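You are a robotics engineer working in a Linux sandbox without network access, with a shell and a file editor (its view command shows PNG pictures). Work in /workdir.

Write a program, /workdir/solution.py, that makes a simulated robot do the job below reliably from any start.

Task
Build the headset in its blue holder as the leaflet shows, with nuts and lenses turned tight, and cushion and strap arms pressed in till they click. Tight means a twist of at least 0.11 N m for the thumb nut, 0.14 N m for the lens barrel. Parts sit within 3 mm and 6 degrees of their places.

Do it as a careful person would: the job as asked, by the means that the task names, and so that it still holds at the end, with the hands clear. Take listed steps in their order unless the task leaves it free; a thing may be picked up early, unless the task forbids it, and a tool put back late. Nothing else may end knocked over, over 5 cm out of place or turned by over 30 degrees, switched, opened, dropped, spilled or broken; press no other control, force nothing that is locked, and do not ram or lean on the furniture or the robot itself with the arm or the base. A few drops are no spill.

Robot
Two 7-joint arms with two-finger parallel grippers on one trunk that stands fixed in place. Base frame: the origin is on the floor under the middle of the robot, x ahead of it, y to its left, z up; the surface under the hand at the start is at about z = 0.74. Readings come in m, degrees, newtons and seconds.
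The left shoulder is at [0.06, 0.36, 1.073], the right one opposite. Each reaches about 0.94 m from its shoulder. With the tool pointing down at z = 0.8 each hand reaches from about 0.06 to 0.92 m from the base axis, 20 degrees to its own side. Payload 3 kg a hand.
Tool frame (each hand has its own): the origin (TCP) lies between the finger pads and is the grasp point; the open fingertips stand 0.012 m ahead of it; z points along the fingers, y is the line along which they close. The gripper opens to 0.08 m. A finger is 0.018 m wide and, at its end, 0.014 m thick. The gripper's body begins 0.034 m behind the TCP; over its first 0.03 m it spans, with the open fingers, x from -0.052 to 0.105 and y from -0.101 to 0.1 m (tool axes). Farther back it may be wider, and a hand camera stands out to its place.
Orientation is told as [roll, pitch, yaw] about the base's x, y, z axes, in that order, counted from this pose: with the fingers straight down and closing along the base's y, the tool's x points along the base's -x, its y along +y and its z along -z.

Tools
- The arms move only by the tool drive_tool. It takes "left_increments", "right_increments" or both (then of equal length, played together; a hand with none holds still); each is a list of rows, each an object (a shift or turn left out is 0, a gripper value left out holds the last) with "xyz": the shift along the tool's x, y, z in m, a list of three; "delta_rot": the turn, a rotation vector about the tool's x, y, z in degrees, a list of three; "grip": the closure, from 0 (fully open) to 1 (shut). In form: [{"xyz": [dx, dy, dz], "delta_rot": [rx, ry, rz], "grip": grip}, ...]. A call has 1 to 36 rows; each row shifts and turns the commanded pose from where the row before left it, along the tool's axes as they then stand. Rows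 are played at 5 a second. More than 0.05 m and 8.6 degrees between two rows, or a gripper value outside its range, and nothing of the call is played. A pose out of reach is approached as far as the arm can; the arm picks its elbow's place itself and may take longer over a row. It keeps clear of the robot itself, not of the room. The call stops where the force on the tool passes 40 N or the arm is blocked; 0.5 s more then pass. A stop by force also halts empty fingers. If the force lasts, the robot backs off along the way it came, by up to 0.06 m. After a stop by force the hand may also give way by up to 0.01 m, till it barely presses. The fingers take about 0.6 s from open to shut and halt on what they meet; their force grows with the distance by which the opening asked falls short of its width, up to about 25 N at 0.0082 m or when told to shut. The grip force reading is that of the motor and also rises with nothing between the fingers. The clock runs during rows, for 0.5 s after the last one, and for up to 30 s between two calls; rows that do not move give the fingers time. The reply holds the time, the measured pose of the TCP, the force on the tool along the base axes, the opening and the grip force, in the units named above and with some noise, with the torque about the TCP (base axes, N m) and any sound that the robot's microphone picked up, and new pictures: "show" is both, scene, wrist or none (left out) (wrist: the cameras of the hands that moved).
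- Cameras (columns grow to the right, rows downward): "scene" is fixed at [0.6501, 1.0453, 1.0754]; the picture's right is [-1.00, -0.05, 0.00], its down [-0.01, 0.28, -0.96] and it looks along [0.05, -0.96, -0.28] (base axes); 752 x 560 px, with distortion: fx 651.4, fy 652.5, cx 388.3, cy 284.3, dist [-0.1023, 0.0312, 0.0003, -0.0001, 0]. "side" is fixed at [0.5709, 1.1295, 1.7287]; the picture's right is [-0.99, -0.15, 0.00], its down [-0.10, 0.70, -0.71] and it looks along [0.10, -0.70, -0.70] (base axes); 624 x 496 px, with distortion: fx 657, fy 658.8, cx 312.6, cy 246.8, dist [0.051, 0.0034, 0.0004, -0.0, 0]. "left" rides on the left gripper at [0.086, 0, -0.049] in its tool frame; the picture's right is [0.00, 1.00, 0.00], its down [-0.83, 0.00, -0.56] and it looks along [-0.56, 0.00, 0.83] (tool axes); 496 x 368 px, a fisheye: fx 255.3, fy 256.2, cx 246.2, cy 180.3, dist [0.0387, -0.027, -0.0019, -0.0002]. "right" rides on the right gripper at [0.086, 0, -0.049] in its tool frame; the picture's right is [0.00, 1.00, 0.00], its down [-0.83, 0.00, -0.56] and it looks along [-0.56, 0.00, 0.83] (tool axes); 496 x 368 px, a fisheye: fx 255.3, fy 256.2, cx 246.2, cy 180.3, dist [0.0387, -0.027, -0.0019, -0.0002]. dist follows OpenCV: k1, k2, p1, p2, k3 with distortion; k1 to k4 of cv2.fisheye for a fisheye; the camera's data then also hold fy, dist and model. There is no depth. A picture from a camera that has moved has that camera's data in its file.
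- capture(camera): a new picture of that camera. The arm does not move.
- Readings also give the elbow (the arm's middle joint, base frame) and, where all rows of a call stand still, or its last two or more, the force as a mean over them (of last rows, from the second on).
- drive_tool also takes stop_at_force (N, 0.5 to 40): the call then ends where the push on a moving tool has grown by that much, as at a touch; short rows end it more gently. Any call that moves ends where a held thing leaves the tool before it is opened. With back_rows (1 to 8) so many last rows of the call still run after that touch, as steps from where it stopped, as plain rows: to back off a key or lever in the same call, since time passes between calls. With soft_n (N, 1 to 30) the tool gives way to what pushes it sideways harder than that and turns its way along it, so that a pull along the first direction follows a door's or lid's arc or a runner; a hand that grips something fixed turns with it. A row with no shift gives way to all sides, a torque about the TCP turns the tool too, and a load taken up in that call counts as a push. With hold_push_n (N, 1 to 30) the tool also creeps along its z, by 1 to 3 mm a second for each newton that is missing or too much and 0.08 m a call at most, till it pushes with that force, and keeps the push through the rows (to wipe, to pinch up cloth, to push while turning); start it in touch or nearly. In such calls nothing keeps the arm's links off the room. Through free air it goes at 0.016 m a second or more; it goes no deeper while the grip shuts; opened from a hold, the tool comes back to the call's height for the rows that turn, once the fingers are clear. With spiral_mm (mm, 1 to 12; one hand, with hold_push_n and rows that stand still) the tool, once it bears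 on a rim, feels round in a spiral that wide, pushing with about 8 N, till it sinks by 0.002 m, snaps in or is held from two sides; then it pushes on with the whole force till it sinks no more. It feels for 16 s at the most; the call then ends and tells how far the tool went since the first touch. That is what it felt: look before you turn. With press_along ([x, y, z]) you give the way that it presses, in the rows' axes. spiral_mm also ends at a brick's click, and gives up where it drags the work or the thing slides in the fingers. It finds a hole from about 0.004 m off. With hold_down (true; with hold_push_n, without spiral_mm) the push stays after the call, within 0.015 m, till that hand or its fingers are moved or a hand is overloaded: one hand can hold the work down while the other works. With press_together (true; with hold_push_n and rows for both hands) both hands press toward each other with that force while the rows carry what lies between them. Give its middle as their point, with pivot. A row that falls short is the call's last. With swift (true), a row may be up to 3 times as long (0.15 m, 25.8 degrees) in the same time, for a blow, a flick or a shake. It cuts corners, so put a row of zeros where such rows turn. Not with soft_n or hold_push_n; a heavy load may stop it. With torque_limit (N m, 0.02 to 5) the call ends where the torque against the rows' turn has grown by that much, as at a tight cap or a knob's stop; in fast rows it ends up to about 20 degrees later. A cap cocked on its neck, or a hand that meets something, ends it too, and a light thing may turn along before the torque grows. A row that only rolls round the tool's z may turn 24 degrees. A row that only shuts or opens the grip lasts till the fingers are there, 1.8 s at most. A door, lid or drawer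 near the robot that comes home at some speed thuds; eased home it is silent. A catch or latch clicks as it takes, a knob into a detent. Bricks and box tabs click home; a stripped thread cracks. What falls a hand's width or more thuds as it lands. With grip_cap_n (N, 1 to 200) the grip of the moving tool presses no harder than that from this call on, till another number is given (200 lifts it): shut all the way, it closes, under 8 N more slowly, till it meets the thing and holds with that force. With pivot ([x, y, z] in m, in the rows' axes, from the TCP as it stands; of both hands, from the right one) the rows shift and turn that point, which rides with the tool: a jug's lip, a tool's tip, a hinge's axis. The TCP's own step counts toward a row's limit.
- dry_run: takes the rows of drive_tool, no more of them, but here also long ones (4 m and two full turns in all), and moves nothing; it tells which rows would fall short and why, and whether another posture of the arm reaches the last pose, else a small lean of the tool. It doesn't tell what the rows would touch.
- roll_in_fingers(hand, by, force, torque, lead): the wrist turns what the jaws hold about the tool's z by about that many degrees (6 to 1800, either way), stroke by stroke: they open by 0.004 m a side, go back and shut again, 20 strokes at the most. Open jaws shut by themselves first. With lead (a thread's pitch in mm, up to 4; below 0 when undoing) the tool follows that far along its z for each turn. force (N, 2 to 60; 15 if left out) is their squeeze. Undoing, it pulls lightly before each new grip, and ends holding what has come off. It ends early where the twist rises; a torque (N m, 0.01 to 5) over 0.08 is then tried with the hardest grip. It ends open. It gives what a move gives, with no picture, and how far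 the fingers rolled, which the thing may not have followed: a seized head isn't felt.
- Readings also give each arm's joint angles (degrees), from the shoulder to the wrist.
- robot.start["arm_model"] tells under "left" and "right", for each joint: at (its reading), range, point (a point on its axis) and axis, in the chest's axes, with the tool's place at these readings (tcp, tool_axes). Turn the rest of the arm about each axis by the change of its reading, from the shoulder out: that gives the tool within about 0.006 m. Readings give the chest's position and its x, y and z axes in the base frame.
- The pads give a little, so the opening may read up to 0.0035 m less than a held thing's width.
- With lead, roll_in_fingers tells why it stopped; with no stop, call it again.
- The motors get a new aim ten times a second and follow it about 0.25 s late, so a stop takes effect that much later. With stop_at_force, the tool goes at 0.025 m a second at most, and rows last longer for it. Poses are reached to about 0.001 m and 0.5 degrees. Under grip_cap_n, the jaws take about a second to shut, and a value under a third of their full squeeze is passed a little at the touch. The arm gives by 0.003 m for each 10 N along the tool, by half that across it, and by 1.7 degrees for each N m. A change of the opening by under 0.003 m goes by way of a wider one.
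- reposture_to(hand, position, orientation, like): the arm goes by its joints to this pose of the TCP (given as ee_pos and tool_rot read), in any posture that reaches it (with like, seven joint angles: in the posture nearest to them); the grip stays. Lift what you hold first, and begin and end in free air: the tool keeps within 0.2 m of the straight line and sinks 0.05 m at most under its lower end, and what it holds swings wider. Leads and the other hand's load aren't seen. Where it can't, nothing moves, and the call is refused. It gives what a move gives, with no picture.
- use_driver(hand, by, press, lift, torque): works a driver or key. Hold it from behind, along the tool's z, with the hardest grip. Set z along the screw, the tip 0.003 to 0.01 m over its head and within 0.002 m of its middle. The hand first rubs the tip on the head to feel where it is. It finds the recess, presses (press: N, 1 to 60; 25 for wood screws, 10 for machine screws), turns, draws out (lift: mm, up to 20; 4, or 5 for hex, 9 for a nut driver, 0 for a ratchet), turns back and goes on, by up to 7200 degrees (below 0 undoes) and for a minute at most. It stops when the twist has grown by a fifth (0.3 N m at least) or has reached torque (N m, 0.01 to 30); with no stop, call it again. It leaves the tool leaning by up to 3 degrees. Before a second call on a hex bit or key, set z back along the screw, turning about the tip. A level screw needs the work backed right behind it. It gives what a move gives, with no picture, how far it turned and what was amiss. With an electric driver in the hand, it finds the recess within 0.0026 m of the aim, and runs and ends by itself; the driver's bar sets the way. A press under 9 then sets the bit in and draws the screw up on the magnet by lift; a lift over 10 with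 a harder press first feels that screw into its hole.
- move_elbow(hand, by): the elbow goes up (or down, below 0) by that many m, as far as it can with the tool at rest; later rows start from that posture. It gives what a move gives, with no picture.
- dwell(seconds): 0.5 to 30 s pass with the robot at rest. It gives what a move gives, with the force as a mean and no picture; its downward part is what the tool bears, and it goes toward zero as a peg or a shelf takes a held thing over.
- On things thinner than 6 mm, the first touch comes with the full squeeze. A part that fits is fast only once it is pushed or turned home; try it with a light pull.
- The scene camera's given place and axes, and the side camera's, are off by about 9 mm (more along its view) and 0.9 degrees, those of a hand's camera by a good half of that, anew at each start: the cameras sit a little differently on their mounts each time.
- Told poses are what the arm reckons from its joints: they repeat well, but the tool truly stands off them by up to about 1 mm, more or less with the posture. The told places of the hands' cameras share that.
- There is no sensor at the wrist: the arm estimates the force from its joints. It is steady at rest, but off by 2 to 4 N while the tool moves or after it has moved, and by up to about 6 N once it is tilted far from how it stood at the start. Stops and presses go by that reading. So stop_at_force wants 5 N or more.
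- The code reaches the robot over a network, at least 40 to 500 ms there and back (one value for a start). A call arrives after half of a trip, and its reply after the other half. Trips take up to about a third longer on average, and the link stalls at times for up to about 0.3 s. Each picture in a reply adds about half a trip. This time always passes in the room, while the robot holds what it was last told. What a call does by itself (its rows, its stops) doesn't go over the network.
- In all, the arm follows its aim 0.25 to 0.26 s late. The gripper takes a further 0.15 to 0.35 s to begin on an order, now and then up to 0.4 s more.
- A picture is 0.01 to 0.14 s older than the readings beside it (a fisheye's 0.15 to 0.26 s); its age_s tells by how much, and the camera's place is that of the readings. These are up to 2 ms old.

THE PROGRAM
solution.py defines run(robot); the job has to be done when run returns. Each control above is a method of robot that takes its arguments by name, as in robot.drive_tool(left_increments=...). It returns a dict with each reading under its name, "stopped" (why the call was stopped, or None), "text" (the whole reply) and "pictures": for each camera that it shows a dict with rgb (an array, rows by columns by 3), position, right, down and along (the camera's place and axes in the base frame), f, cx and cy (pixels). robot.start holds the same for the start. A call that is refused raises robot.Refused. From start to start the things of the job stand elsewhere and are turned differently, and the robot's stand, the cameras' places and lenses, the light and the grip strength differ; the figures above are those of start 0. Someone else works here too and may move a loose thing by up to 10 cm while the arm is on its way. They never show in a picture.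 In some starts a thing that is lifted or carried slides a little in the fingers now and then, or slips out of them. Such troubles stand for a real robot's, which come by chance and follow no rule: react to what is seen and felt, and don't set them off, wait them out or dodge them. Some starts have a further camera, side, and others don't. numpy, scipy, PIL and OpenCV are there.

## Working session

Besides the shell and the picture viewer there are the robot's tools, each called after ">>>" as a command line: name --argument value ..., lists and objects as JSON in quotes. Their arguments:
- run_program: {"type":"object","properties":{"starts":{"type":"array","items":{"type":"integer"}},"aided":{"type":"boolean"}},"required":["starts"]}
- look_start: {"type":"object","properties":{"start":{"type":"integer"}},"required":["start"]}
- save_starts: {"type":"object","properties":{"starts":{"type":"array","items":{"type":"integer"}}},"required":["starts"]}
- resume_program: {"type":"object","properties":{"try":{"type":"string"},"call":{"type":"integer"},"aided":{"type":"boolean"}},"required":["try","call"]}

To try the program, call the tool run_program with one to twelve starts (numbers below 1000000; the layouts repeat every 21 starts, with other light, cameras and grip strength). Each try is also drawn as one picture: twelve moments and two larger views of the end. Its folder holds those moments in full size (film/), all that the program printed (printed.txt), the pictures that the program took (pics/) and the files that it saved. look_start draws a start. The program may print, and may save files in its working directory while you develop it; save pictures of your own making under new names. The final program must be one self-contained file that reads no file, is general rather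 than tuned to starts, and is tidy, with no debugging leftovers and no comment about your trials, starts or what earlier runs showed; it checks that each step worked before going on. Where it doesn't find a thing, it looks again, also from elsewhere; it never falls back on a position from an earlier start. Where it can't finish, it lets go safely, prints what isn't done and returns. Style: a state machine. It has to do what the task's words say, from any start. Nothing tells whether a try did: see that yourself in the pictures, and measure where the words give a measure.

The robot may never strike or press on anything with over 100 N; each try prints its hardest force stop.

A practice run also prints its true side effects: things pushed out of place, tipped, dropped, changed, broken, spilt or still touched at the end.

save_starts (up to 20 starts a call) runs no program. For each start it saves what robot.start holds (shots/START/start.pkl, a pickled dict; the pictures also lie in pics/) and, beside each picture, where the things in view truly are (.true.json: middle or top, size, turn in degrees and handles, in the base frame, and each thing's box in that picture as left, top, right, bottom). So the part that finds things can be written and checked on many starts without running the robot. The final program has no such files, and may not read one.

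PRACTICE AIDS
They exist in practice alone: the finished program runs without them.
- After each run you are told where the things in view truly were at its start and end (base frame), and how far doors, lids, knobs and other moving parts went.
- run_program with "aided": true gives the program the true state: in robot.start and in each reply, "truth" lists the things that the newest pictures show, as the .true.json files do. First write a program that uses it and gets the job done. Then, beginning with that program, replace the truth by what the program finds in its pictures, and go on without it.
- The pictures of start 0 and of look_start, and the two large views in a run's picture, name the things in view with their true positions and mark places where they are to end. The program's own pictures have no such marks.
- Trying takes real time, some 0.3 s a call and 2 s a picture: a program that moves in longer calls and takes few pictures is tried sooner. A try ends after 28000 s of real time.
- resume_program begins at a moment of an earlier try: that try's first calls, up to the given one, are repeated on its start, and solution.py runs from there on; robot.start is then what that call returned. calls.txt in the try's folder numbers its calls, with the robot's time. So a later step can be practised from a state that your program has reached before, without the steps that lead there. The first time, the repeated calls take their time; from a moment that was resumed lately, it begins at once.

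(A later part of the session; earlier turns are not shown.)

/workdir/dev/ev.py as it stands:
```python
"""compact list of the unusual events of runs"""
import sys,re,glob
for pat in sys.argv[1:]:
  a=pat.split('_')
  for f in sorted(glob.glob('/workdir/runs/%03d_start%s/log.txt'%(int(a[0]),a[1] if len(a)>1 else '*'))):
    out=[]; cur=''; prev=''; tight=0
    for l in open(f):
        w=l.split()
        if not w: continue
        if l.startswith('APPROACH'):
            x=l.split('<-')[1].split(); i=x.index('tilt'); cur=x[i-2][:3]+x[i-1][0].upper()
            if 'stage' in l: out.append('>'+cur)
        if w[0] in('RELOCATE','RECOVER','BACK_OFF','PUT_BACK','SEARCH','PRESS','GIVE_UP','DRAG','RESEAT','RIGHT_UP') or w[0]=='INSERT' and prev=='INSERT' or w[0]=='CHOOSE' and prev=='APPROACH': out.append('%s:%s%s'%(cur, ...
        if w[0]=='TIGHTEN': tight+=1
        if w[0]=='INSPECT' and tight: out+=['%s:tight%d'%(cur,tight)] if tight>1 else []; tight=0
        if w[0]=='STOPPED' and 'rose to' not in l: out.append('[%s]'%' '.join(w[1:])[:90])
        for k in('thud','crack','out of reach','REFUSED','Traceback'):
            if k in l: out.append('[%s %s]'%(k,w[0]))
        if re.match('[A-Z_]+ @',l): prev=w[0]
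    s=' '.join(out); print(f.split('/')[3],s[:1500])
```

>>> run_program --starts '[65,67,68,69]'

```text
start 65: the program ran to its end; ended at 977 s after 410 calls; force stops 0; side effects: none; picture: runs/042_start65/film.png
truly, at the start (base frame, m): main board middle [0.717, 0.261, 0.746], turned -92.0 degrees; flat battery middle [0.636, 0.457, 0.745], turned -57.0 degrees; cooling fan middle [0.566, 0.174, 0.745], turned 139.0 degrees; screen carrier middle [0.878, 0.144, 0.749], turned -92.0 degrees; visor housing middle [0.916, -0.301, 0.757], turned -148.0 degrees; camera module middle [0.574, 0.237, 0.748], turned 151.0 degrees; eye screen middle [0.629, 0.345, 0.745], turned -152.0 degrees; camera module middle [0.615, 0.244, 0.748], turned 157.0 degrees; eye screen middle [0.915, 0.343, 0.745], turned 8.0 degrees; thumb nut middle [0.571, -0.094, 0.748], turned 97.0 degrees; lens barrel middle [0.556, -0.17, 0.751], turned -23.0 degrees; strap arm middle [0.558, 0.037, 0.745], turned 94.0 degrees; thumb nut middle [0.568, -0.294, 0.748], turned -117.0 degrees; lens barrel middle [0.662, -0.058, 0.751], turned -45.0 degrees; strap arm middle [0.66, 0.105, 0.745], turned -93.0 degrees; face cushion middle [0.668, -0.215, 0.767], turned -99.0 degrees
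truly, at the end (base frame, m): main board middle [0.766, 0.05, 0.762], turned -90.0 degrees; flat battery middle [0.766, 0.089, 0.763], turned -90.0 degrees; cooling fan middle [0.766, 0.011, 0.763], turned 90.0 degrees; screen carrier middle [0.766, 0.05, 0.767], turned -90.0 degrees; visor housing middle [0.76, 0.05, 0.779], turned -90.0 degrees; camera module middle [0.726, 0.096, 0.76], turned 91.0 degrees; eye screen middle [0.767, 0.082, 0.778], turned -179.0 degrees; camera module middle [0.727, 0.002, 0.76], turned -89.0 degrees; eye screen middle [0.767, 0.018, 0.778], turned -90.0 degrees; thumb nut middle [0.759, 0.122, 0.796], turned -28.0 degrees; lens barrel middle [0.767, 0.082, 0.797], turned -142.0 degrees; strap arm middle [0.76, 0.15, 0.833], turned -90.0 degrees; thumb nut middle [0.76, -0.024, 0.796], turned -57.0 degrees; lens barrel middle [0.768, 0.018, 0.797], turned -179.0 degrees; strap arm middle [0.761, -0.049, 0.833], turned 90.0 degrees; face cushion middle [0.76, 0.05, 0.818], turned -90.0 degrees
The headset is built.
done ['right strap arm'] calls 410 real 690

start 67: the program ran to its end; ended at 1665 s after 501 calls; force stops 0; side effects: none; picture: runs/042_start67/film.png
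truly, at the start (base frame, m): main board middle [0.757, 0.182, 0.746], turned 93.0 degrees; flat battery middle [0.676, 0.107, 0.745], turned -143.0 degrees; cooling fan middle [0.624, 0.195, 0.745], turned 46.0 degrees; screen carrier middle [0.856, 0.316, 0.749], turned -97.0 degrees; visor housing middle [0.889, -0.386, 0.757], turned -96.0 degrees; camera module middle [0.636, 0.254, 0.748], turned 64.0 degrees; eye screen middle [0.856, 0.037, 0.745], turned 83.0 degrees; camera module middle [0.578, 0.053, 0.748], turned 119.0 degrees; eye screen middle [0.846, 0.19, 0.745], turned -170.0 degrees; thumb nut middle [0.569, -0.178, 0.748], turned 58.0 degrees; lens barrel middle [0.636, -0.174, 0.751], turned -78.0 degrees; strap arm middle [0.577, -0.046, 0.745], turned 96.0 degrees; thumb nut middle [0.614, -0.476, 0.748], turned -20.0 degrees; lens barrel middle [0.537, -0.48, 0.751], turned 162.0 degrees; strap arm middle [0.653, -0.05, 0.745], turned -75.0 degrees; face cushion middle [0.71, -0.329, 0.767], turned -90.0 degrees
truly, at the end (base frame, m): main board middle [0.766, -0.051, 0.762], turned -90.0 degrees; flat battery middle [0.766, -0.011, 0.763], turned 90.0 degrees; cooling fan middle [0.767, -0.089, 0.763], turned 90.0 degrees; screen carrier middle [0.766, -0.051, 0.767], turned -90.0 degrees; visor housing middle [0.76, -0.051, 0.779], turned -90.0 degrees; camera module middle [0.726, -0.003, 0.76], turned -90.0 degrees; eye screen middle [0.768, -0.019, 0.778], turned -180.0 degrees; camera module middle [0.727, -0.098, 0.76], turned 1.0 degrees; eye screen middle [0.768, -0.082, 0.778], turned 90.0 degrees; thumb nut middle [0.76, 0.022, 0.796], turned -54.0 degrees; lens barrel middle [0.767, -0.019, 0.797], turned -17.0 degrees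; strap arm middle [0.76, 0.049, 0.833], turned -90.0 degrees; thumb nut middle [0.76, -0.124, 0.796], turned 39.0 degrees; lens barrel middle [0.767, -0.083, 0.797], turned 55.0 degrees; strap arm middle [0.761, -0.15, 0.833], turned 90.0 degrees; face cushion middle [0.76, -0.051, 0.818], turned -90.0 degrees
The headset is built.
done ['right strap arm'] calls 501 real 1191

start 68: the program ran to its end; ended at 1230 s after 480 calls; force stops 0; side effects: none; picture: runs/042_start68/film.png
truly, at the start (base frame, m): main board middle [0.792, 0.453, 0.746], turned 154.0 degrees; flat battery middle [0.647, 0.131, 0.745], turned -57.0 degrees; cooling fan middle [0.7, 0.288, 0.745], turned 75.0 degrees; screen carrier middle [0.823, 0.218, 0.749], turned -84.0 degrees; visor housing middle [0.848, -0.279, 0.757], turned -86.0 degrees; camera module middle [0.581, -0.025, 0.748], turned 126.0 degrees; eye screen middle [0.583, 0.456, 0.745], turned 6.0 degrees; camera module middle [0.603, 0.253, 0.748], turned -8.0 degrees; eye screen middle [0.926, 0.264, 0.745], turned -59.0 degrees; thumb nut middle [0.836, -0.14, 0.748], turned -37.0 degrees; lens barrel middle [0.584, -0.13, 0.751], turned -61.0 degrees; strap arm middle [0.579, 0.095, 0.745], turned 99.0 degrees; thumb nut middle [0.678, -0.453, 0.748], turned -76.0 degrees; lens barrel middle [0.581, -0.288, 0.751], turned -120.0 degrees; strap arm middle [0.665, 0.005, 0.745], turned -109.0 degrees; face cushion middle [0.703, -0.252, 0.767], turned -78.0 degrees
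truly, at the end (base frame, m): main board middle [0.767, 0.0, 0.762], turned -90.0 degrees; flat battery middle [0.767, 0.039, 0.763], turned -90.0 degrees; cooling fan middle [0.767, -0.039, 0.763], turned -90.0 degrees; screen carrier middle [0.767, 0.0, 0.767], turned -90.0 degrees; visor housing middle [0.76, 0.0, 0.779], turned -90.0 degrees; camera module middle [0.727, -0.047, 0.76], turned 0.0 degrees; eye screen middle [0.768, 0.032, 0.778], turned 0.0 degrees; camera module middle [0.727, 0.047, 0.76], turned 90.0 degrees; eye screen middle [0.769, -0.031, 0.778], turned -90.0 degrees; thumb nut middle [0.761, -0.073, 0.796], turned 8.0 degrees; lens barrel middle [0.767, 0.032, 0.797], turned -179.0 degrees; strap arm middle [0.76, 0.1, 0.833], turned -90.0 degrees; thumb nut middle [0.76, 0.073, 0.796], turned 141.0 degrees; lens barrel middle [0.768, -0.032, 0.797], turned -78.0 degrees; strap arm middle [0.761, -0.099, 0.833], turned 90.0 degrees; face cushion middle [0.76, 0.0, 0.818], turned -90.0 degrees
The headset is built.
done ['right strap arm'] calls 480 real 901

start 69: the program ran to its end; ended at 1222 s after 441 calls; force stops 0; side effects: none; picture: runs/042_start69/film.png
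truly, at the start (base frame, m): main board middle [0.751, 0.325, 0.746], turned -87.0 degrees; flat battery middle [0.738, 0.502, 0.745], turned 138.0 degrees; cooling fan middle [0.605, 0.411, 0.745], turned 136.0 degrees; screen carrier middle [0.841, 0.29, 0.749], turned -80.0 degrees; visor housing middle [0.837, -0.297, 0.757], turned -101.0 degrees; camera module middle [0.655, 0.231, 0.748], turned 157.0 degrees; eye screen middle [0.59, 0.328, 0.745], turned 7.0 degrees; camera module middle [0.853, 0.425, 0.748], turned -45.0 degrees; eye screen middle [0.583, 0.172, 0.745], turned 152.0 degrees; thumb nut middle [0.585, -0.382, 0.748], turned -146.0 degrees; lens barrel middle [0.642, -0.099, 0.751], turned -100.0 degrees; strap arm middle [0.586, 0.039, 0.745], turned 87.0 degrees; thumb nut middle [0.557, -0.283, 0.748], turned -123.0 degrees; lens barrel middle [0.567, -0.226, 0.751], turned -94.0 degrees; strap arm middle [0.646, 0.098, 0.745], turned -89.0 degrees; face cushion middle [0.69, -0.241, 0.767], turned -85.0 degrees
truly, at the end (base frame, m): main board middle [0.766, 0.049, 0.762], turned -90.0 degrees; flat battery middle [0.767, 0.088, 0.763], turned 90.0 degrees; cooling fan middle [0.766, 0.01, 0.763], turned 90.0 degrees; screen carrier middle [0.766, 0.049, 0.767], turned -90.0 degrees; visor housing middle [0.76, 0.05, 0.779], turned -90.0 degrees; camera module middle [0.727, 0.002, 0.76], turned 0.0 degrees; eye screen middle [0.767, 0.081, 0.778], turned 0.0 degrees; camera module middle [0.727, 0.097, 0.76], turned -90.0 degrees; eye screen middle [0.767, 0.018, 0.778], turned 90.0 degrees; thumb nut middle [0.76, -0.023, 0.796], turned 104.0 degrees; lens barrel middle [0.767, 0.082, 0.797], turned 96.0 degrees; strap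 arm middle [0.76, 0.15, 0.833], turned -91.0 degrees; thumb nut middle [0.76, 0.123, 0.796], turned 82.0 degrees; lens barrel middle [0.767, 0.018, 0.797], turned 131.0 degrees; strap arm middle [0.76, -0.049, 0.833], turned 90.0 degrees; face cushion middle [0.76, 0.05, 0.818], turned -90.0 degrees
The headset is built.
done ['right strap arm'] calls 441 real 825
```

```bash
cd /workdir; python3 dev/ev.py 42; cp dev/sol.py dev/sol_042.py; for s in 65 67 68 69; do echo $s $(grep -c snap runs/042_start$s/log.txt) $(grep -c "rose to the torque" runs/042_start$s/log.txt); done
```

```text
042_start65 >armR modL:relocate@66 >carL >houR [stopped in row 27 (left hand): the held thing left the tool; the commanded pose is now the] >armL
042_start67 >scrL >carL carR:choose@146 >scrL barR:search@305 barR:search@333 cusR:press@418 >armL >armR armR:recover@463 [thud #465] armR:relocate@479
042_start68 >scrL scrR:insert@189 scrR:insert@204 scrR:insert@216 scrR:put_back@217 >nutR [stopped in row 30 (left hand): the held thing left the tool; the commanded pose is now the] nutL:tight2 >nutR cusR:press@401 >armR [stopped in row 4 (right hand): the held thing left the tool; the commanded pose is now the] armR:recover@434 >armL
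042_start69 boaL:choose@69 boaL:insert@87 boaL:insert@98 >carL >nutR nutL:relocate@244 nutR:tight3 >armR armR:relocate@392 >armR armR:put_back@415
65 3 8
67 3 8
68 3 8
69 3 8
```

```bash
cd /workdir; cat dev/lg.sh dev/sg.sh; grep -n "parts\|mounts" runs/042_start67/log.txt | cut -c1-700; dev/sg.sh 42_67 304 400 | grep -v "^  #" | cut -c1-200 | head -40
```

```text
#!/bin/bash
# lg.sh RUN[_N] [from-pattern] [width]
r=${1%%_*}; s=${1#$r}; s=${s#_}; s=${s#start}
grep -v "^CHOOSE\|^CARRY\|^PICK" /workdir/runs/$(printf %03d $((10#$r)))_start${s:-*}/log.txt | sed -n "/${2:-.}/,\$p" | cut -c1-${3:-170}
#!/bin/bash
# sg.sh RUN from to [width]: compact log between two call numbers
r=${1%%_*}; s=${1#*_}
awk -v a=$2 -v b=$3 '{if(match($0,/^  #[0-9]+/)) n=substr($0,4,RLENGTH-3)+0; else if(match($0,/fit p[0-9]+/)) n=substr($0,RSTART+5,RLENGTH-5)+0; if(n>=a&&n<=b) print}' /workdir/runs/$(printf %03d $((10#$r)))_start$s/log.txt | sed 's/ Tz [-0-9.]* q\(7 [-0-9]*\|\[[^]]*\]\)//; s/^ *//' | grep -v "^CHOOSE" | cut -c1-${4:-150}
23:  mounts ['[4.24 -2.53 -3.35 -0.17 0.02 -0.21]', '[2.34 2.98 -2.34 -0.01 0.12 -0.04]'] holder [760.45 -50.08 740.00 0.00 0.00 -89.89]
24:  parts [('module', '[636 255 61]'), ('module', '[579 55 34]'), ('board', '[758 182 93]'), ('fan', '[622 195 47]'), ('battery', '[676 108 37]'), ('carrier', '[857 317 -97]'), ('screen', '[846 191 11]'), ('screen', '[857 39 83]'), ('housing', '[888 -386 -96]'), ('nut', '[613 -476 -0]'), ('nut', '[568 -178 0]'), ('barrel', '[637 -173 -0]'), ('barrel', None), ('cushion', '[708 -330 -90]'), ('arm', '[576 -47 96]'), ('arm', '[651 -51 -75]')]
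#304 864s R 4r  [767.6 -17.3 849.5] [0.2 0.1 105.9] w73.3 F [0.6 0.2 -0.1] 
fit p305 visor housing sup 0.55 n529 [1.57 0.11 -0.44 0.00 0.02 0.57]
fit p305 lens barrel sup 0.37 n133 [-0.23 0.24 -0.17 -0.02 -0.01 0.00]
fit p305 lens barrel sup 0.37 n133 [-0.11 0.11 -0.36 -0.11 -0.20 0.00]
SEARCH @305
#306 871s R 24r  [599.2 -660.0 1020.3] [0.1 0.0 0.1] w73.3 F [0.6 0.0 1.5] 
#307 875s L 14r  [600.5 369.5 954.5] [-0.2 15.3 -0.4] w80.2 F [-2.8 -1.2 0.7] 
#309 879s L 10r  [761.4 298.4 939.1] [0.0 0.3 -0.2] w80.2 F [-1.9 0.4 -1.9] 
#311 883s L 13r  [570.3 89.3 952.8] [0.0 15.1 -0.2] w80.2 F [-1.8 -2.7 -0.1] 
#313 889s L 22r  [600.2 659.9 1020.8] [0.0 -0.1 0.0] w80.2 F [-1.2 -0.2 -0.3] 
#314 892s R 11r  [601.5 -470.3 953.1] [0.0 15.0 0.1] w80.2 F [0.0 -0.7 1.5] 
#316 896s R 10r  [762.3 -401.5 939.5] [-0.1 0.0 0.1] w80.2 F [0.3 -0.6 1.8] 
#318 900s R 13r  [572.2 -190.7 953.3] [-0.1 15.1 -0.1] w80.2 F [0.3 -2.1 1.1] 
seen p315 lens barrel [(0.19, '[538 -480 0]')]
seen p319 lens barrel [(0.25, '[538 -478 0]')]
#320 906s R 19r  [599.2 -660.2 1019.7] [0.3 0.0 0.1] w80.2 F [0.2 -0.1 1.6] 
#321 913s L 30r  [658.3 368.9 954.2] [-0.1 15.0 179.9] w80.2 F [-2.2 -0.1 -2.1] 
#323 916s L 9r  [873.2 299.4 953.6] [-0.1 14.9 179.9] w80.2 F [0.1 -1.3 0.7] 
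#325 920s L 12r  [628.7 89.1 953.3] [-0.1 14.9 179.9] w80.2 F [-0.9 -1.4 -2.0] 
#327 928s L 30r  [598.9 660.5 1018.9] [0.1 -0.3 0.2] w80.2 F [0.8 -1.2 0.4] 
#328 935s R 30r  [762.2 -471.0 910.5] [0.1 -15.0 179.9] w80.2 F [-0.8 -0.9 2.3] 
#330 939s R 10r  [873.5 -401.1 953.7] [-0.1 15.2 -179.9] w80.2 F [0.2 0.2 0.9] 
#332 943s R 12r  [628.6 -191.0 953.4] [-0.1 15.2 -180.0] w80.2 F [1.1 -0.7 -0.1] 
seen p329 lens barrel [(0.22, '[542 -480 -0]')]
seen p331 lens barrel [(0.23, '[539 -481 -0]')]
seen p333 lens barrel [(0.25, '[540 -479 -0]')]
SEARCH @333
#334 952s R 31r  [599.7 -660.4 1020.6] [0.0 -0.2 0.0] w80.2 F [0.3 -0.4 1.4] 
#335 955s L 14r  [624.2 375.1 897.3] [0.1 14.9 -44.8] w80.2 F [-1.2 -1.1 -1.8] 
#337 961s L 19r  [624.8 361.7 897.3] [-0.1 15.1 54.8] w80.2 F [-2.5 -1.3 0.2] 
#339 969s L 33r  [637.7 373.7 896.9] [-0.2 14.8 -145.1] w80.2 F [-2.3 -1.5 -0.5] 
TUMBLED [336, 338, 340] lens barrel merit 0.05 FAR [521.9 342.6 768.4] yaw -134 tilt 51
#341 1004s L 20r  [810.5 334.1 889.9] [0.1 -0.1 -45.0] w80.2 F [-2.3 -0.7 1.1] 
#343 1008s L 16r  [816.7 259.1 889.9] [-0.2 -0.1 54.9] w80.2 F [-0.6 -1.8 -0.9] 
#345 1016s L 31r  [851.8 303.5 897.2] [0.0 14.9 -144.8] w80.2 F [-1.5 -2.9 -0.1] 
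TUMBLED [342, 344, 346] lens barrel merit 0.10 FAR [936.8 193.5 787.4] yaw -25 tilt 114
#347 1051s L 19r  [594.1 95.6 897.1] [0.0 15.0 -45.0] w80.2 F [-1.1 -1.3 -0.5] 
#349 1057s L 19r  [594.8 82.0 898.1] [-0.1 14.9 54.7] w80.2 F [-1.2 -3.3 0.5] 
#351 1065s L 33r  [607.2 94.4 897.2] [-0.2 14.8 -144.9] w80.2 F [-0.7 -2.1 -2.2] 
TUMBLED [348, 350, 352] lens barrel merit 0.20 FAR [722.5 12.4 812.2] yaw 45 tilt 76
```

```bash
cd /workdir; dev/sg.sh 42_68 165 232 | cut -c1-170
```

```text
fit p165 eye screen sup 0.68 n98 [-3.56 -5.65 -0.04 -0.00 -0.00 -31.25]
SET_DOWN @165
#166 360s L 30r  [693.9 163.2 784.4] pg[-0.56 -0.16 26.75 0.18 -0.01 -0.26] w42.9 F [2.7 -0.3 -0.7] 
#167 362s L 3r saf=12.0 [694.1 162.5 775.2] pg[0.18 -0.02 17.55 0.18 -0.01 0.24] w42.9 F [0.7 0.6 -0.8] 
#168 364s L 8r saf=8.0 [693.9 162.3 757.5] pg[0.32 -0.19 -0.14 0.26 0.16 0.21] w42.9 F [0.0 1.6 3.0] 
#169 365s L 2r  [694.0 162.3 757.5] pg[0.32 -0.09 -0.14 0.26 0.16 0.21] w42.9 F [0.2 2.2 3.3] 
#170 367s L 2r  [693.9 162.3 757.3] [0.5 39.8 -58.2] w65.9 F [1.2 -0.2 1.3] 
#171 368s L 4r  [694.0 162.2 801.7] [0.5 39.8 -58.2] w65.9 F [1.8 -0.1 -2.9] 
APPROACH @171 right eye screen <- eye screen right tilt 20 final cost 2.0 open 58 [689.9 169.7 740.0 -149.8 0.0] 
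#172 375s L 23r  [601.9 661.0 1018.2] [-0.1 0.2 -0.2] w65.9 F [1.0 1.6 1.1] 
#173 382s R 30r  [689.9 169.0 803.9] [0.0 -20.0 30.1] w58.1 F [0.1 1.1 0.5] 
fit p174 eye screen sup 0.60 n153 [-0.05 0.23 -0.16 0.00 0.02 -0.65]
fit p174 eye screen sup 0.60 n153 [-0.04 0.24 -0.15 0.00 0.02 -0.69]
PICK @174
#175 383s R 3r  [689.9 169.1 781.2] [0.0 -20.1 29.6] w58.1 F [-1.4 -0.1 -0.9] 
#176 386s R 7r saf=8.0 [689.6 168.5 758.2] [0.0 -20.1 29.6] w58.1 F [-0.1 0.7 -0.6] 
#177 388s R 2r  [689.7 168.6 758.4] [0.0 -20.1 29.6] w42.5 F [-0.1 0.3 -0.3] 
fit p178 eye screen sup 0.57 n112 [-0.07 0.26 -0.02 0.01 0.02 0.41]
CARRY @178
#179 393s R 17r  [767.4 -34.5 814.5] pg[0.38 -0.48 23.78 -0.18 -0.08 -0.22] w42.5 F [-1.2 -1.5 0.0] 
#180 394s R 3r saf=12.0 [768.4 -34.0 808.2] pg[-0.11 0.52 17.48 -0.18 -0.08 -0.22] w42.5 F [-0.9 -1.7 -0.7] 
INSERT @180
fit p181 eye screen sup 0.61 n112 [-0.04 -0.03 -0.11 -0.14 -0.21 0.05]
fit p181 eye screen sup 0.61 n110 [-0.11 -0.02 -0.06 -0.23 -0.49 0.04]
fit p181 eye screen sup 0.59 n110 [-0.06 -0.00 -0.08 -0.20 -0.53 0.05]
fit p181 cover sup 0.50 n367 [-0.86 -0.09 0.13 -0.01 -0.00 -0.22]
#182 396s R 2r  [767.2 -33.3 799.3] pg[-0.01 -0.39 8.47 -0.04 0.12 0.05] w42.5 F [-1.0 -1.4 1.2] 
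#183 398s R 7r saf=8.0 [767.6 -32.4 791.1] pg[-0.91 0.04 0.27 0.05 0.12 0.01] w42.5 F [-0.7 0.0 2.7] 
fit p184 eye screen sup 0.43 n87 [-0.03 0.00 -0.06 -0.10 0.11 0.02]
fit p184 eye screen sup 0.54 n92 [0.11 0.09 1.09 -0.10 -4.07 0.04]
fit p184 eye screen sup 0.54 n93 [0.31 0.10 1.04 -0.10 -4.15 0.03]
fit p184 cover sup 0.46 n365 [-0.33 -0.02 -0.02 -0.00 0.01 -0.09]
#185 400s R 2r saf=8.0 [767.7 -31.8 792.5] pg[-1.65 0.15 2.69 0.15 0.37 0.14] w42.5 F [-0.1 0.0 6.5] 
#186 404s R 17r saf=20.0 [766.6 -31.7 792.5] pg[-1.72 -0.96 2.69 0.14 0.27 0.24] w42.5 F [-0.5 0.4 3.3] 
#187 405s R 2r  [766.4 -31.5 792.6] pg[-1.82 -1.16 2.78 0.14 -0.03 0.14] w42.5 F [0.8 -0.7 -0.2] 
#188 406s R 4r saf=8.0 [766.5 -31.5 792.4] pg[-1.95 -1.06 2.59 0.15 0.37 0.14] w42.5 F [0.8 -0.7 6.0] 
#189 408s R 7r  [766.2 -31.2 807.9] pg[-2.12 -1.39 18.08 0.05 -0.03 0.16] w42.5 F [0.6 -0.5 -0.9] 
INSERT @189
fit p190 eye screen sup 0.36 n120 [-0.07 -0.02 -0.09 -0.02 -0.01 0.00]
fit p190 eye screen sup 0.54 n119 [-0.10 0.05 -0.58 0.05 1.77 0.07]
fit p190 eye screen sup 0.54 n115 [-0.13 0.04 -0.57 0.01 1.85 0.04]
fit p190 cover sup 0.49 n394 [0.27 -0.48 0.04 0.00 -0.02 -0.18]
#191 410s R 2r  [767.1 -35.0 800.3] pg[1.39 0.05 9.91 -0.00 0.21 -0.07] w42.5 F [0.3 -0.3 0.2] 
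#192 412s R 7r saf=8.0 [767.4 -35.0 794.3] pg[1.45 0.38 3.90 0.09 0.01 -0.10] w42.5 F [-2.1 -1.5 3.3] STOP 7 force
#193 416s R 17r saf=20.0 [766.7 -34.3 791.9] pg[0.72 -0.33 1.50 0.09 0.11 -0.10] w42.5 F [-1.6 -1.3 -1.2] 
#194 418s R 2r  [766.8 -34.3 791.9] pg[0.72 -0.23 1.50 0.09 0.11 -0.10] w42.5 F [-1.4 -1.1 -1.1] 
#195 419s R 3r saf=8.0 [767.2 -34.2 791.8] pg[0.55 0.17 1.41 0.09 0.31 -0.00] w42.5 F [-2.2 -1.9 3.9] 
#196 423s R 17r saf=20.0 [766.8 -34.0 791.8] pg[0.39 -0.20 1.40 0.19 0.21 -0.13] w42.5 F [-0.1 -0.1 2.0] 
#197 424s R 2r  [766.6 -34.3 792.3] pg[0.75 -0.39 1.90 0.19 0.01 -0.13] w42.5 F [-0.3 -0.6 -1.1] 
#198 426s R 3r saf=8.0 [767.5 -34.1 791.7] pg[0.48 0.44 1.31 -0.00 0.21 -0.07] w42.5 F [-1.9 -1.8 4.5] 
fit p199 eye screen sup 0.47 n94 [0.03 0.00 0.00 0.01 0.01 0.03]
fit p199 eye screen sup 0.54 n93 [-0.06 0.03 0.99 0.00 -3.46 -0.04]
fit p199 eye screen sup 0.55 n94 [0.73 -0.06 0.75 -0.03 -3.84 -0.01]
fit p199 cover sup 0.48 n366 [0.40 0.24 -0.08 0.00 -0.03 -0.30]
#200 428s R 2r saf=8.0 [767.6 -32.9 792.9] pg[-1.23 0.46 3.50 0.09 0.47 0.15] w42.5 F [-2.5 1.3 8.9] 
#201 432s R 17r saf=20.0 [766.2 -33.0 793.2] pg[-1.02 -0.94 3.79 0.09 0.17 0.15] w42.5 F [-0.7 1.8 5.2] 
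#202 433s R 2r  [765.3 -33.4 794.0] pg[-0.52 -1.83 4.59 0.09 -0.13 0.16] w42.5 F [0.2 0.2 1.9] 
#203 435s R 5r saf=8.0 [766.1 -33.2 792.9] pg[-0.82 -1.04 3.49 0.09 0.17 0.25] w42.5 F [-0.8 0.4 2.1] STOP 5 force
#204 436s R 5r  [765.9 -33.0 806.6] pg[-1.01 -1.24 17.19 0.09 0.17 0.25] w42.5 F [-0.4 0.1 0.2] 
INSERT @204
fit p205 eye screen sup 0.39 n120 [-0.06 0.04 -0.11 -0.03 -0.21 0.04]
fit p205 eye screen sup 0.43 n120 [-0.03 0.02 0.05 0.02 -1.04 0.05]
fit p205 eye screen sup 0.43 n120 [-0.13 0.00 0.10 0.04 -1.12 0.03]
fit p205 cover sup 0.56 n383 [-1.36 -0.51 0.04 -0.00 -0.00 -0.11]
#206 438s R 2r  [766.6 -31.1 799.4] pg[-1.46 -0.08 9.88 -0.08 -0.02 0.05] w42.5 F [-0.4 -1.1 -0.5] 
#207 440s R 7r saf=8.0 [767.6 -31.5 793.0] pg[-1.16 0.99 3.48 0.12 0.28 -0.00] w42.5 F [0.3 -0.3 0.4] STOP 7 force
#208 444s R 17r saf=20.0 [766.3 -30.3 793.1] pg[-2.35 -0.33 3.58 0.12 0.28 -0.10] w42.5 F [1.6 0.8 4.4] 
#209 446s R 2r  [766.2 -30.4 793.2] pg[-2.15 -0.43 3.68 0.12 -0.02 -0.00] w42.5 F [1.4 -0.8 1.8] 
#210 447s R 4r saf=8.0 [766.7 -30.2 793.0] pg[-2.48 0.07 3.48 0.12 0.38 -0.00] w42.5 F [1.3 -0.7 8.4] 
fit p211 eye screen sup 0.34 n115 [-0.04 0.06 0.07 -0.01 -0.15 0.02]
fit p211 eye screen sup 0.49 n114 [0.08 0.04 0.41 -0.05 -1.68 0.08]
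fit p211 eye screen sup 0.50 n114 [-0.99 -0.06 0.82 -0.00 -1.38 0.06]
fit p211 cover sup 0.52 n390 [-0.39 0.40 0.22 -0.01 -0.02 0.30]
#212 449s R 3r saf=8.0 [767.5 -30.4 793.3] pg[-2.03 0.28 4.20 0.17 0.65 -0.13] w42.5 F [-2.4 1.8 9.2] 
#213 453s R 17r saf=20.0 [766.9 -31.3 793.4] pg[-1.01 -0.31 4.29 0.17 0.25 -0.13] w42.5 F [-0.5 1.2 2.9] 
#214 454s R 2r  [766.2 -31.1 793.8] pg[-1.15 -1.07 4.69 -0.03 0.06 -0.18] w42.5 F [-0.6 1.0 -1.1] 
#215 456s R 5r saf=8.0 [767.4 -30.8 793.4] pg[-1.54 0.18 4.29 0.17 0.35 -0.13] w42.5 F [-0.3 0.5 -0.7] STOP 5 force
#216 458s R 5r  [767.2 -30.7 806.3] pg[-1.64 -0.02 17.19 0.17 0.35 -0.13] w42.5 F [-0.5 0.1 -2.0] 
INSERT @216
fit p217 eye screen sup 0.32 n121 [-0.00 0.04 -0.04 -0.05 -0.05 0.04]
fit p217 eye screen sup 0.42 n120 [-0.01 0.04 0.31 -0.08 -1.45 0.05]
fit p217 eye screen sup 0.41 n121 [-0.77 0.06 0.59 0.05 -1.46 -0.02]
fit p217 cover sup 0.50 n370 [0.89 0.14 0.06 -0.01 -0.01 0.24]
PUT_BACK @217
SET_DOWN @217
#218 464s R 19r  [591.1 -209.1 783.1] pg[-0.32 -0.11 26.61 -0.31 0.05 -0.18] w42.5 F [-0.5 -0.6 -2.2] 
#219 465s R 3r saf=12.0 [591.4 -209.2 774.1] pg[-0.17 0.39 17.60 0.39 -0.15 -0.25] w42.5 F [0.1 -0.7 -0.6] 
#220 467s R 8r saf=8.0 [591.3 -209.0 761.4] pg[-0.39 0.23 4.90 0.19 -0.05 -0.06] w42.5 F [0.5 -1.7 1.1] STOP 7 force
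#221 468s R 2r  [591.3 -209.0 761.4] pg[-0.39 0.23 4.90 0.19 -0.05 -0.16] w42.5 F [0.5 -1.7 1.6] 
#222 470s R 2r  [591.3 -209.0 761.4] [0.4 -10.5 179.1] w53.4 F [0.3 -2.1 0.6] 
#223 472s R 4r  [590.8 -209.6 806.7] [0.4 -10.5 179.1] w53.4 F [0.3 0.7 -3.0] 
APPROACH @223 right eye screen <- eye screen right tilt 10 final cost 1.6 open 58 [590.2 -209.6 740.0 -0.2 0.0] 
#224 480s R 31r  [591.1 -210.1 803.5] [0.0 -9.9 0.2] w57.7 F [-0.8 -1.2 -0.4] 
fit p225 eye screen sup 0.58 n153 [2.56 0.65 -0.03 -0.01 -0.00 -0.55]
fit p225 eye screen sup 0.59 n153 [2.70 0.65 -0.11 -0.00 -0.01 -0.63]
PICK @225
#226 482s R 3r  [591.7 -209.8 781.1] [0.0 -9.9 -0.3] w57.7 F [-0.1 -3.0 -0.3] 
#227 484s R 7r saf=8.0 [592.5 -208.9 758.3] [0.0 -9.9 -0.3] w57.7 F [1.6 -0.4 0.8] 
#228 486s R 2r  [592.6 -208.9 758.2] [0.0 -9.9 -0.7] w42.5 F [0.7 0.7 -0.1] 
fit p229 eye screen sup 0.50 n113 [0.29 0.40 0.02 -0.00 -0.02 -0.11]
CARRY @229
#230 491s R 19r  [766.5 -31.9 825.9] pg[-0.27 -0.40 35.40 0.00 -0.00 -0.12] w42.5 F [-0.4 0.0 -1.4] 
#231 493s R 5r saf=12.0 [766.8 -32.1 807.8] pg[-0.07 -0.10 17.30 0.00 -0.00 -0.12] w42.5 F [1.6 -0.5 -2.0] 
INSERT @231
fit p232 eye screen sup 0.50 n121 [0.06 -0.02 0.01 -0.02 -0.03 0.03]
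fit p232 eye screen sup 0.48 n113 [0.15 0.03 -0.13 0.01 0.36 0.14]
fit p232 eye screen sup 0.48 n115 [-0.25 0.02 1.11 0.09 -6.55 -0.15]
fit p232 cover sup 0.51 n405 [-0.11 0.07 0.26 -0.00 -0.01 0.03]
```

```bash
cd /workdir; cat dev/pv.py | head -30; cat dev/ck.py; python3 dev/pv.py 2 1 42_67:315 42_67:329 42_67:319 42_67:333; grep -n "def lens_shape" -A22 src/30_models.py; cat src/20_shape.py | sed -n 60,174p
```

```text
"""pv.py cols scale RUN:N ... -> v/a.png (plain pictures)"""
import sys; sys.path.insert(0,'/workdir/dev')
from fv import *
from PIL import Image,ImageDraw
cols,sc=int(sys.argv[1]),float(sys.argv[2]); ims=[]
for a in sys.argv[3:]:
    r,n=a.split(':'); pf=pic_files(r); n=min(k for k in pf if k>=int(n)); f=pf[n]; f=f if f.endswith('.png') else f+'.png'
    im=Image.open(f).convert('RGB'); im=im.resize((int(im.width*sc),int(im.height*sc)),Image.LANCZOS); ImageDraw.Draw(im).text((4,4),'%s:%d'%(r,n),fill=(255,255,0)); ims.append(im)
w,h=ims[0].size; out=Image.new('RGB',(w*cols,h*-(-len(ims)//cols)))
for i,im in enumerate(ims): out.paste(im,(w*(i%cols),h*(i//cols)))
out.save('/workdir/v/a.png')
import sys,os; sys.path.insert(0,'/workdir/dev')
os.chdir('/tmp')
import harness, glob, common
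from sol import *
def job_at(r,n=None):
    a=str(r).split('_'); d=glob.glob('/workdir/runs/%03d_%s'%(int(a[0]),'start'+a[1].replace('start','') if len(a)>1 else '*'))[0]
    if n is None: n=max(int(f.split('/')[-1][:-4]) for f in glob.glob(d+'/ck/*.pkl'))
    class R: start=dict(common.start(0),pictures={})
    job=Job(R); st=harness.load(job,d+'/ck/%d.pkl'%n); return job,st
147:def lens_shape():
148-    shape = Shape(2.5, 0)
149-    bore = circle(0, 0, 18.9, 36)
150-    shape.prism(circle(0, 0, 24.5, 48), 7.3, 20.2, [bore], sign=-1, top=0, crease=1.0, sides=0.7, foot=0.7)
151-    shape.prism(circle(0, 0, 23.5, 48), 20.2, 21.5, [bore], sign=-1, **BARE)
152-    shape.walls(bore[::-1], 17.4, 21.5, top=0.5, crease=0.8, sides=0, foot=0.3)
153-    shape.bulk(circle(0, 0, 19.3), 0, 16.5)
154-    shape.mark(circle(0, 0, 19.3, 36)[::-1], 0, face=UNDER)
155-    shape.body_colour('dark', np.r_[circle(0, 0, 19, 8), circle(0, 0, 8, 4)], 12)
156-    shape.swatch('teal', np.r_[circle(0, 0, 13, 8), circle(0, 0, 6, 4)], 19)
157-    shape.swatch('dark', circle(0, 0, 22, 8), 21)
158-    shape.swatch('bench', circle(0, 0, 42, 8), 0)
159-    return shape.finish()
160-
161-
162-def cushion_shape():
163-    shape = Shape(3.5)
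164-    rim = mirrored([(28, -48), (44, -48)] + BROW + [(44, 48), (28, 48), (14, 48)])
165-    across = np.abs(inset(rim, 6)[:, 0]) / 86
166-    height = 28.3 - 2.4 * across + 22.4 * across ** 2
167-    outer, inner = np.c_[inset(rim, 4.4), height], np.c_[inset(rim, 8.3), height - 2.2]
168-    for a, b in itertools.pairwise(range(len(rim))):
169-        along = unit(rim[b] - rim[a])
    def swatch(self, colour, points, z):
        """Places where the thing shows a known colour from above."""
        self.swatches.setdefault(colour, []).extend((u, v, z) for u, v in points)

    def body_colour(self, colour, points, z):
        """Places inside a thing whose sides and back have another colour than its top."""
        self.body = {colour: [(u, v, z) for u, v in points]}

    def finish(self):
        table = np.array(self.samples)
        self.points, self.tangents = table[:, :3], table[:, 3:6]
        self.signs, self.weights = table[:, 6], table[:, 7]
        self.faces = table[:, 8:14].reshape(-1, 2, 3)
        self.bulges = table[:, 14:15]
        corners = np.concatenate([outline for _, _, outline, _ in self.prisms])
        self.height = max(high for _, high, _, _ in self.prisms)
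        self.radius = float(np.linalg.norm(corners, axis=1).max())
        self.origin = corners.min(0) - self.BORDER
        bottom = min(low for low, _, _, _ in self.prisms)
        self.box = np.array([[*corners.min(0), bottom], [*corners.max(0), self.height]]) + [[-self.BORDER], [self.BORDER]]
        self.middle = self.box.mean(0)
        self.extent = float(np.linalg.norm(np.abs(self.box).max(0) - self.BORDER)) + self.BORDER
        size = np.ceil((corners.max(0) + self.BORDER - self.origin) / self.cell).astype(int)
        layers = {}
        for low, high, outline, holes in self.prisms:
            mask = np.zeros(4 * size[::-1], np.uint8)
            for ring, value in [(outline, 255)] + [(hole, 0) for hole in holes]:
                cells = np.round((ring - self.origin) / self.cell * 4 - 0.5).astype(np.int32)
                cv2.fillPoly(mask, [cells], value)
            mask = cv2.resize(mask, tuple(size), interpolation=cv2.INTER_AREA) > 160
            layers[low, high] = layers.get((low, high), False) | mask
        self.layers = []
        for (low, high), mask in layers.items():
            outside, inside = ndimage.distance_transform_edt(~mask), ndimage.distance_transform_edt(mask)
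            field = np.where(mask, 0.5 - inside, outside - 0.5) * self.cell
            self.layers.append((low, high, field.astype(np.float32).T))
        return self

    def clearance(self, points):
        """How far points in the thing's frame are from it; negative inside, BORDER at most."""
        size = self.layers[0][2].shape
        cells = np.floor((points[..., :2] - self.origin) / self.cell).astype(int)
        i, j = np.clip(cells[..., 0], 0, size[0] - 1), np.clip(cells[..., 1], 0, size[1] - 1)
        least = np.full(points.shape[:-1], self.BORDER)
        for low, high, field in self.layers:
            across = field[i, j]
            over = np.maximum(points[..., 2] - high, low - points[..., 2])
            gap = np.hypot(np.maximum(across, 0), np.maximum(over, 0))
            least = np.minimum(least, gap + np.minimum(np.maximum(across, over), 0))
        return least

    def hides(self, points, eye):
        """Which points, in the thing's frame, it hides from the eye."""
        way = unit(eye - points)
        hidden = np.zeros(len(points), bool)
        nearest = np.clip(-np.sum(points * way, 1), 0, None)
        near = np.linalg.norm(points + way * nearest[:, None], axis=1) < self.radius + self.height
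        index = np.flatnonzero(near)
        reach = np.linalg.norm(eye - points[index], axis=1)
        gone = np.full(len(index), 1.0)
        for _ in range(40):
            if not len(index):
                break
            gap = self.clearance(points[index] + way[index] * gone[:, None])
            hidden[index[gap < -0.3]] = True
            gone = gone + np.maximum(gap, 1.0)
            going = (gap >= -0.3) & (gone < reach)
            index, gone, reach = index[going], gone[going], reach[going]
        return hidden


def grid(u, v, length, width, columns, rows):
    us = np.linspace(-length / 2, length / 2, columns) if columns > 1 else [0]
    vs = np.linspace(-width / 2, width / 2, rows) if rows > 1 else [0]
    return [(u + a, v + b) for a in us for b in vs]


def around(outline, count):
    """Points spread evenly along a closed outline."""
    ring = np.r_[outline, outline[:1]]
    run = np.r_[0, np.cumsum(np.linalg.norm(np.diff(ring, axis=0), axis=1))]
    at = (np.arange(count) + 0.5) / count * run[-1]
    return np.c_[np.interp(at, run, ring[:, 0]), np.interp(at, run, ring[:, 1])]


@functools.cache
def solid_points(shape):
    """Points along the edges of a thing's solids."""
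    points = []
    for low, high, outline, _ in shape.prisms:
        length = np.linalg.norm(np.roll(outline, -1, 0) - outline, axis=1).sum()
        ring = np.r_[outline[::max(1, len(outline) // 8)], around(outline, math.ceil(length / 6))]
        points += [np.c_[ring, np.full(len(ring), z)] for z in (low, high)]
    return np.concatenate(points)


def resting(shape, spin, yaw=0.0):
    """The pose of a thing that is turned back by a yaw, then by a rotation vector, and lies with its middle over the origin."""
    axes = turn(spin) @ turn([0, 0, -yaw])
    pose = frame(axes, -axes @ shape.middle)
    return raised(pose, -apply(pose, solid_points(shape))[:, 2].min())


def room(points, things, radii=0.0, enough=Shape.BORDER):
    """The least distance from points or balls to any of the things, up to what is enough."""
    radii = np.broadcast_to(radii, len(points))
    least, low, high = min(enough, Shape.BORDER - radii.max()), points.min(0), points.max(0)
    for shape, pose in things:
        if math.dist(pose[:3, 3], np.clip(pose[:3, 3], low, high)) < shape.extent:
            local = (points - pose[:3, 3]) @ pose[:3, :3]
            slack = (Shape.BORDER - least - radii)[:, None]
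            near = np.all((local > shape.box[0] + slack) & (local < shape.box[1] - slack), 1)
            if near.any():
                least = min(least, float((shape.clearance(local[near]) - radii[near]).min()))
    return least
```

View /workdir/v/a.png

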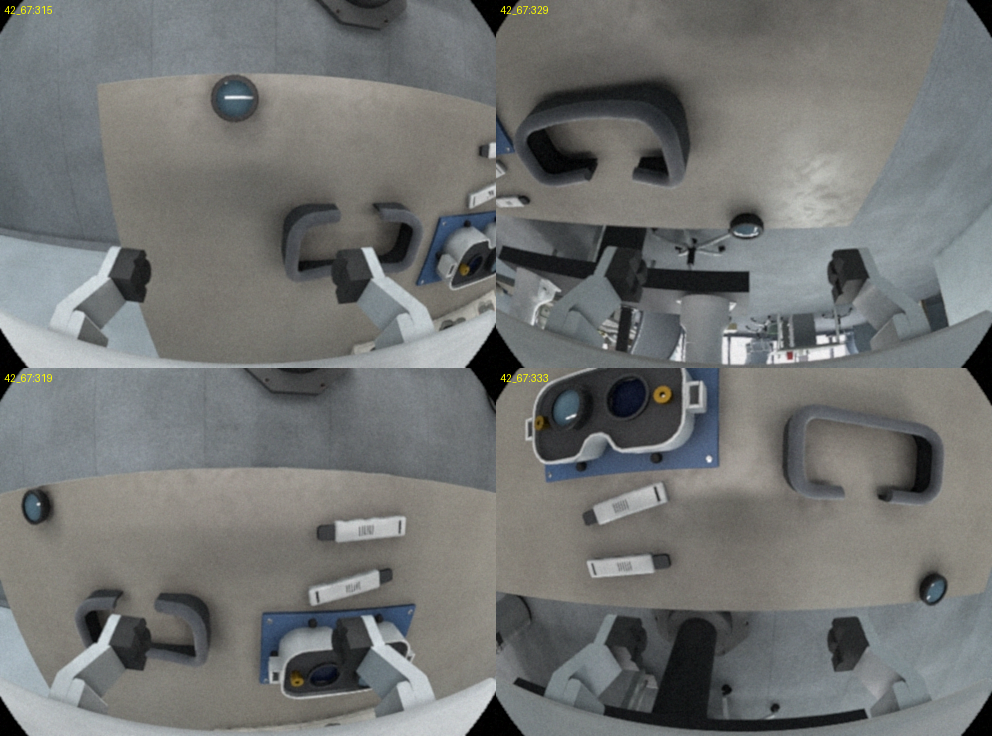

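```bash
cd /workdir; cat dev/fv.py | head -50; cat dev/common.py | head -40; cat dev/tt.py
```

```text
"""fv.py RUN cols n[,n..] : overlays of the logged fits for capture call numbers"""
import sys; sys.path.insert(0,'/workdir/dev')
from dv import *
import re
NAMES=dict(KIND,**{'fan':'fan','battery':'battery','holder':'holder','cover':'cover'})
def run_dir(r):
    a=str(r).split('_'); return glob.glob('/workdir/runs/%03d_%s'%(int(a[0]),'start'+a[1].replace('start','') if len(a)>1 else '*'))[0]
def pic_files(r):
    d=run_dir(r); fs=sorted(glob.glob(d+'/pics/*t.png'),key=lambda f:int(f.split('/')[-1].split('_')[0]))
    caps=[int(l.split()[0]) for l in open(d+'/calls.txt') if 'capture' in l]
    return dict(zip(caps[::-1],fs[::-1]))
def fits(r): return pickle.load(open(run_dir(r)+'/fits.pkl','rb'))
def th(l): return [(SH[NAMES[n]],p) for n,p in l if n in NAMES]
def getview(r,n):
    for m,tool,mount,width,things,others in fits(r):
        if m==n: return View(common.loadpic(pic_files(r)[n]),tool,mount,width)
if __name__=='__main__':
    r=sys.argv[1]; cols=int(sys.argv[2]); pf=pic_files(r); F=fits(r); ims=[]
    W=1500//cols
    for a in sys.argv[3:]:
        raw=a.endswith('r'); n=int(a.rstrip('r'))
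        if raw:
            im=cv2.imread(pf[n]); im=cv2.resize(im,None,fx=W/496,fy=W/496,interpolation=cv2.INTER_CUBIC); cv2.putText(im,a,(3,14),0,.5,(0,0,255),1); ims.append(im); continue
        for m,tool,mount,width,things,others in F:
            if m==n:
                im=overlay(View(common.loadpic(pf[n]),tool,mount,width),th(things),th(others),size=(W,W*3//4)); cv2.putText(im,'%d %s'%(n,things[0][0]),(3,14),0,.5,(0,255,255),1); ims.append(im)
    montage(ims,cols,'/workdir/v/a.png')
import json,pickle,glob,cv2
import numpy as np
def things(s):
    seen={}
    for f in sorted(glob.glob(f'/workdir/shots/{s}/pics/*.true.json')):
        for t in json.load(open(f))['things']: seen[(t['name'],tuple(t['centre']))]=t
    return list(seen.values())
def start(s): return pickle.load(open(f'/workdir/shots/{s}/start.pkl','rb'))
def loadpic(f):
    c=json.load(open(f[:-4]+'.json')); c={k:(np.array(v) if isinstance(v,list) else v) for k,v in c.items()}
    c['rgb']=cv2.imread(f)[:,:,::-1].copy(); return c
def project(c,P):
    P=np.asarray(P,float); R=np.stack([c['right'],c['down'],c['along']]); q=(P-c['position'])@R.T
    d=c['dist']
    if c['model']=='fisheye':
        r=np.hypot(q[...,0],q[...,1]); th=np.arctan2(r,q[...,2]); t2=th*th
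        s=th*(1+t2*(d[0]+t2*(d[1]+t2*(d[2]+t2*d[3]))))/np.maximum(r,1e-12)
        x,y=q[...,0]*s,q[...,1]*s
    else:
        x,y=q[...,0]/q[...,2],q[...,1]/q[...,2]; r2=x*x+y*y; k=1+r2*(d[0]+r2*d[1]); x,y=x*k,y*k
    return np.stack([c['f']*x+c['cx'],c['fy']*y+c['cy']],-1)
def ortho(c,x0,x1,y0,y1,z,res):
    xs=np.arange(x1,x0,-res); ys=np.arange(y1,y0,-res)
    X,Y=np.meshgrid(xs,ys,indexing='ij'); uv=project(c,np.stack([X,Y,np.full_like(X,z)],-1)).astype(np.float32)
    return cv2.remap(c['rgb'],uv[...,0],uv[...,1],cv2.INTER_CUBIC),X,Y
from scipy.spatial.transform import Rotation as Rot
def rays(c,uv):
    x=(uv[...,0]-c['cx'])/c['f']; y=(uv[...,1]-c['cy'])/c['fy']; td=np.hypot(x,y); th=td.copy(); d=c['dist']
    for _ in range(8):
        t2=th*th; th=td/(1+t2*(d[0]+t2*(d[1]+t2*(d[2]+t2*d[3]))))
    s=np.sin(th)/np.maximum(td,1e-12)
    return np.stack([x*s,y*s,np.cos(th)],-1)
def corrected(c,x):
    R=np.stack([c['right'],c['down'],c['along']],1); u,_,vt=np.linalg.svd(R); R=u@vt
    R2=R@Rot.from_rotvec(x[3:6]).as_matrix()
    return dict(c,position=c['position']+R@x[:3],right=R2[:,0],down=R2[:,1],along=R2[:,2])
def Rc(c): return np.stack([c['right'],c['down'],c['along']],1)
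"""tt.py RUN[:i,j] ... : re-runs the tumbled sightings against the truth"""
import sys,time,os; sys.path.insert(0,'/workdir/dev')
from tv import *
import sol
from multiprocessing import Pool
def truths(r):
    out=[]; t=''
    for l in open(run_dir(r)+'/log.txt'):
        if 'TRUE' in l: t=l.split('TRUE ')[1].strip()
        if 'TUMBLED' in l: out.append(t)
    return out
KINDS={p.kind.name:p.kind for p in leaflet_places()}
def one(a):
    r,i=a; V,sh,spins,spot,reach,others,merit,pose=load_t(r,i); t0=time.time(); name=tumbled(r)[i][1]
    spins=KINDS[name].spins
    m,p=tumbled_sighting(V,sh,spins,spot,reach,others); t=truths(r)[i]; c=np.array(eval(t[t.index('['):t.index(']')+1]))*1e3; T=t.split()
    tilt=float(T[T.index('tilt')+1]); yaw=float(T[T.index('yaw')+1]); d=apply(p,sh.middle)-c
    return '%s:%d %-8s r%-3d m %.2f d %s tilt %.0f/%.0f yaw %.0f/%.0f %s %.0fs'%(r,i,name.split()[-1],reach,m,d.round(),tilt_of(p),tilt,yaw_of(p),yaw,'flat'*on_bench(p),time.time()-t0)
if __name__=='__main__':
    jobs=[]
    for a in sys.argv[1:]:
        r,_,i=a.partition(':'); jobs+=[(r,k) for k in (map(int,i.split(',')) if i else range(int(os.environ.get('NEAR',0)),len(tumbled(r)),2))]
    cv2.setNumThreads(1)
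    with Pool(2) as P:
        for l in P.imap(one,jobs): print(l,flush=True)
```

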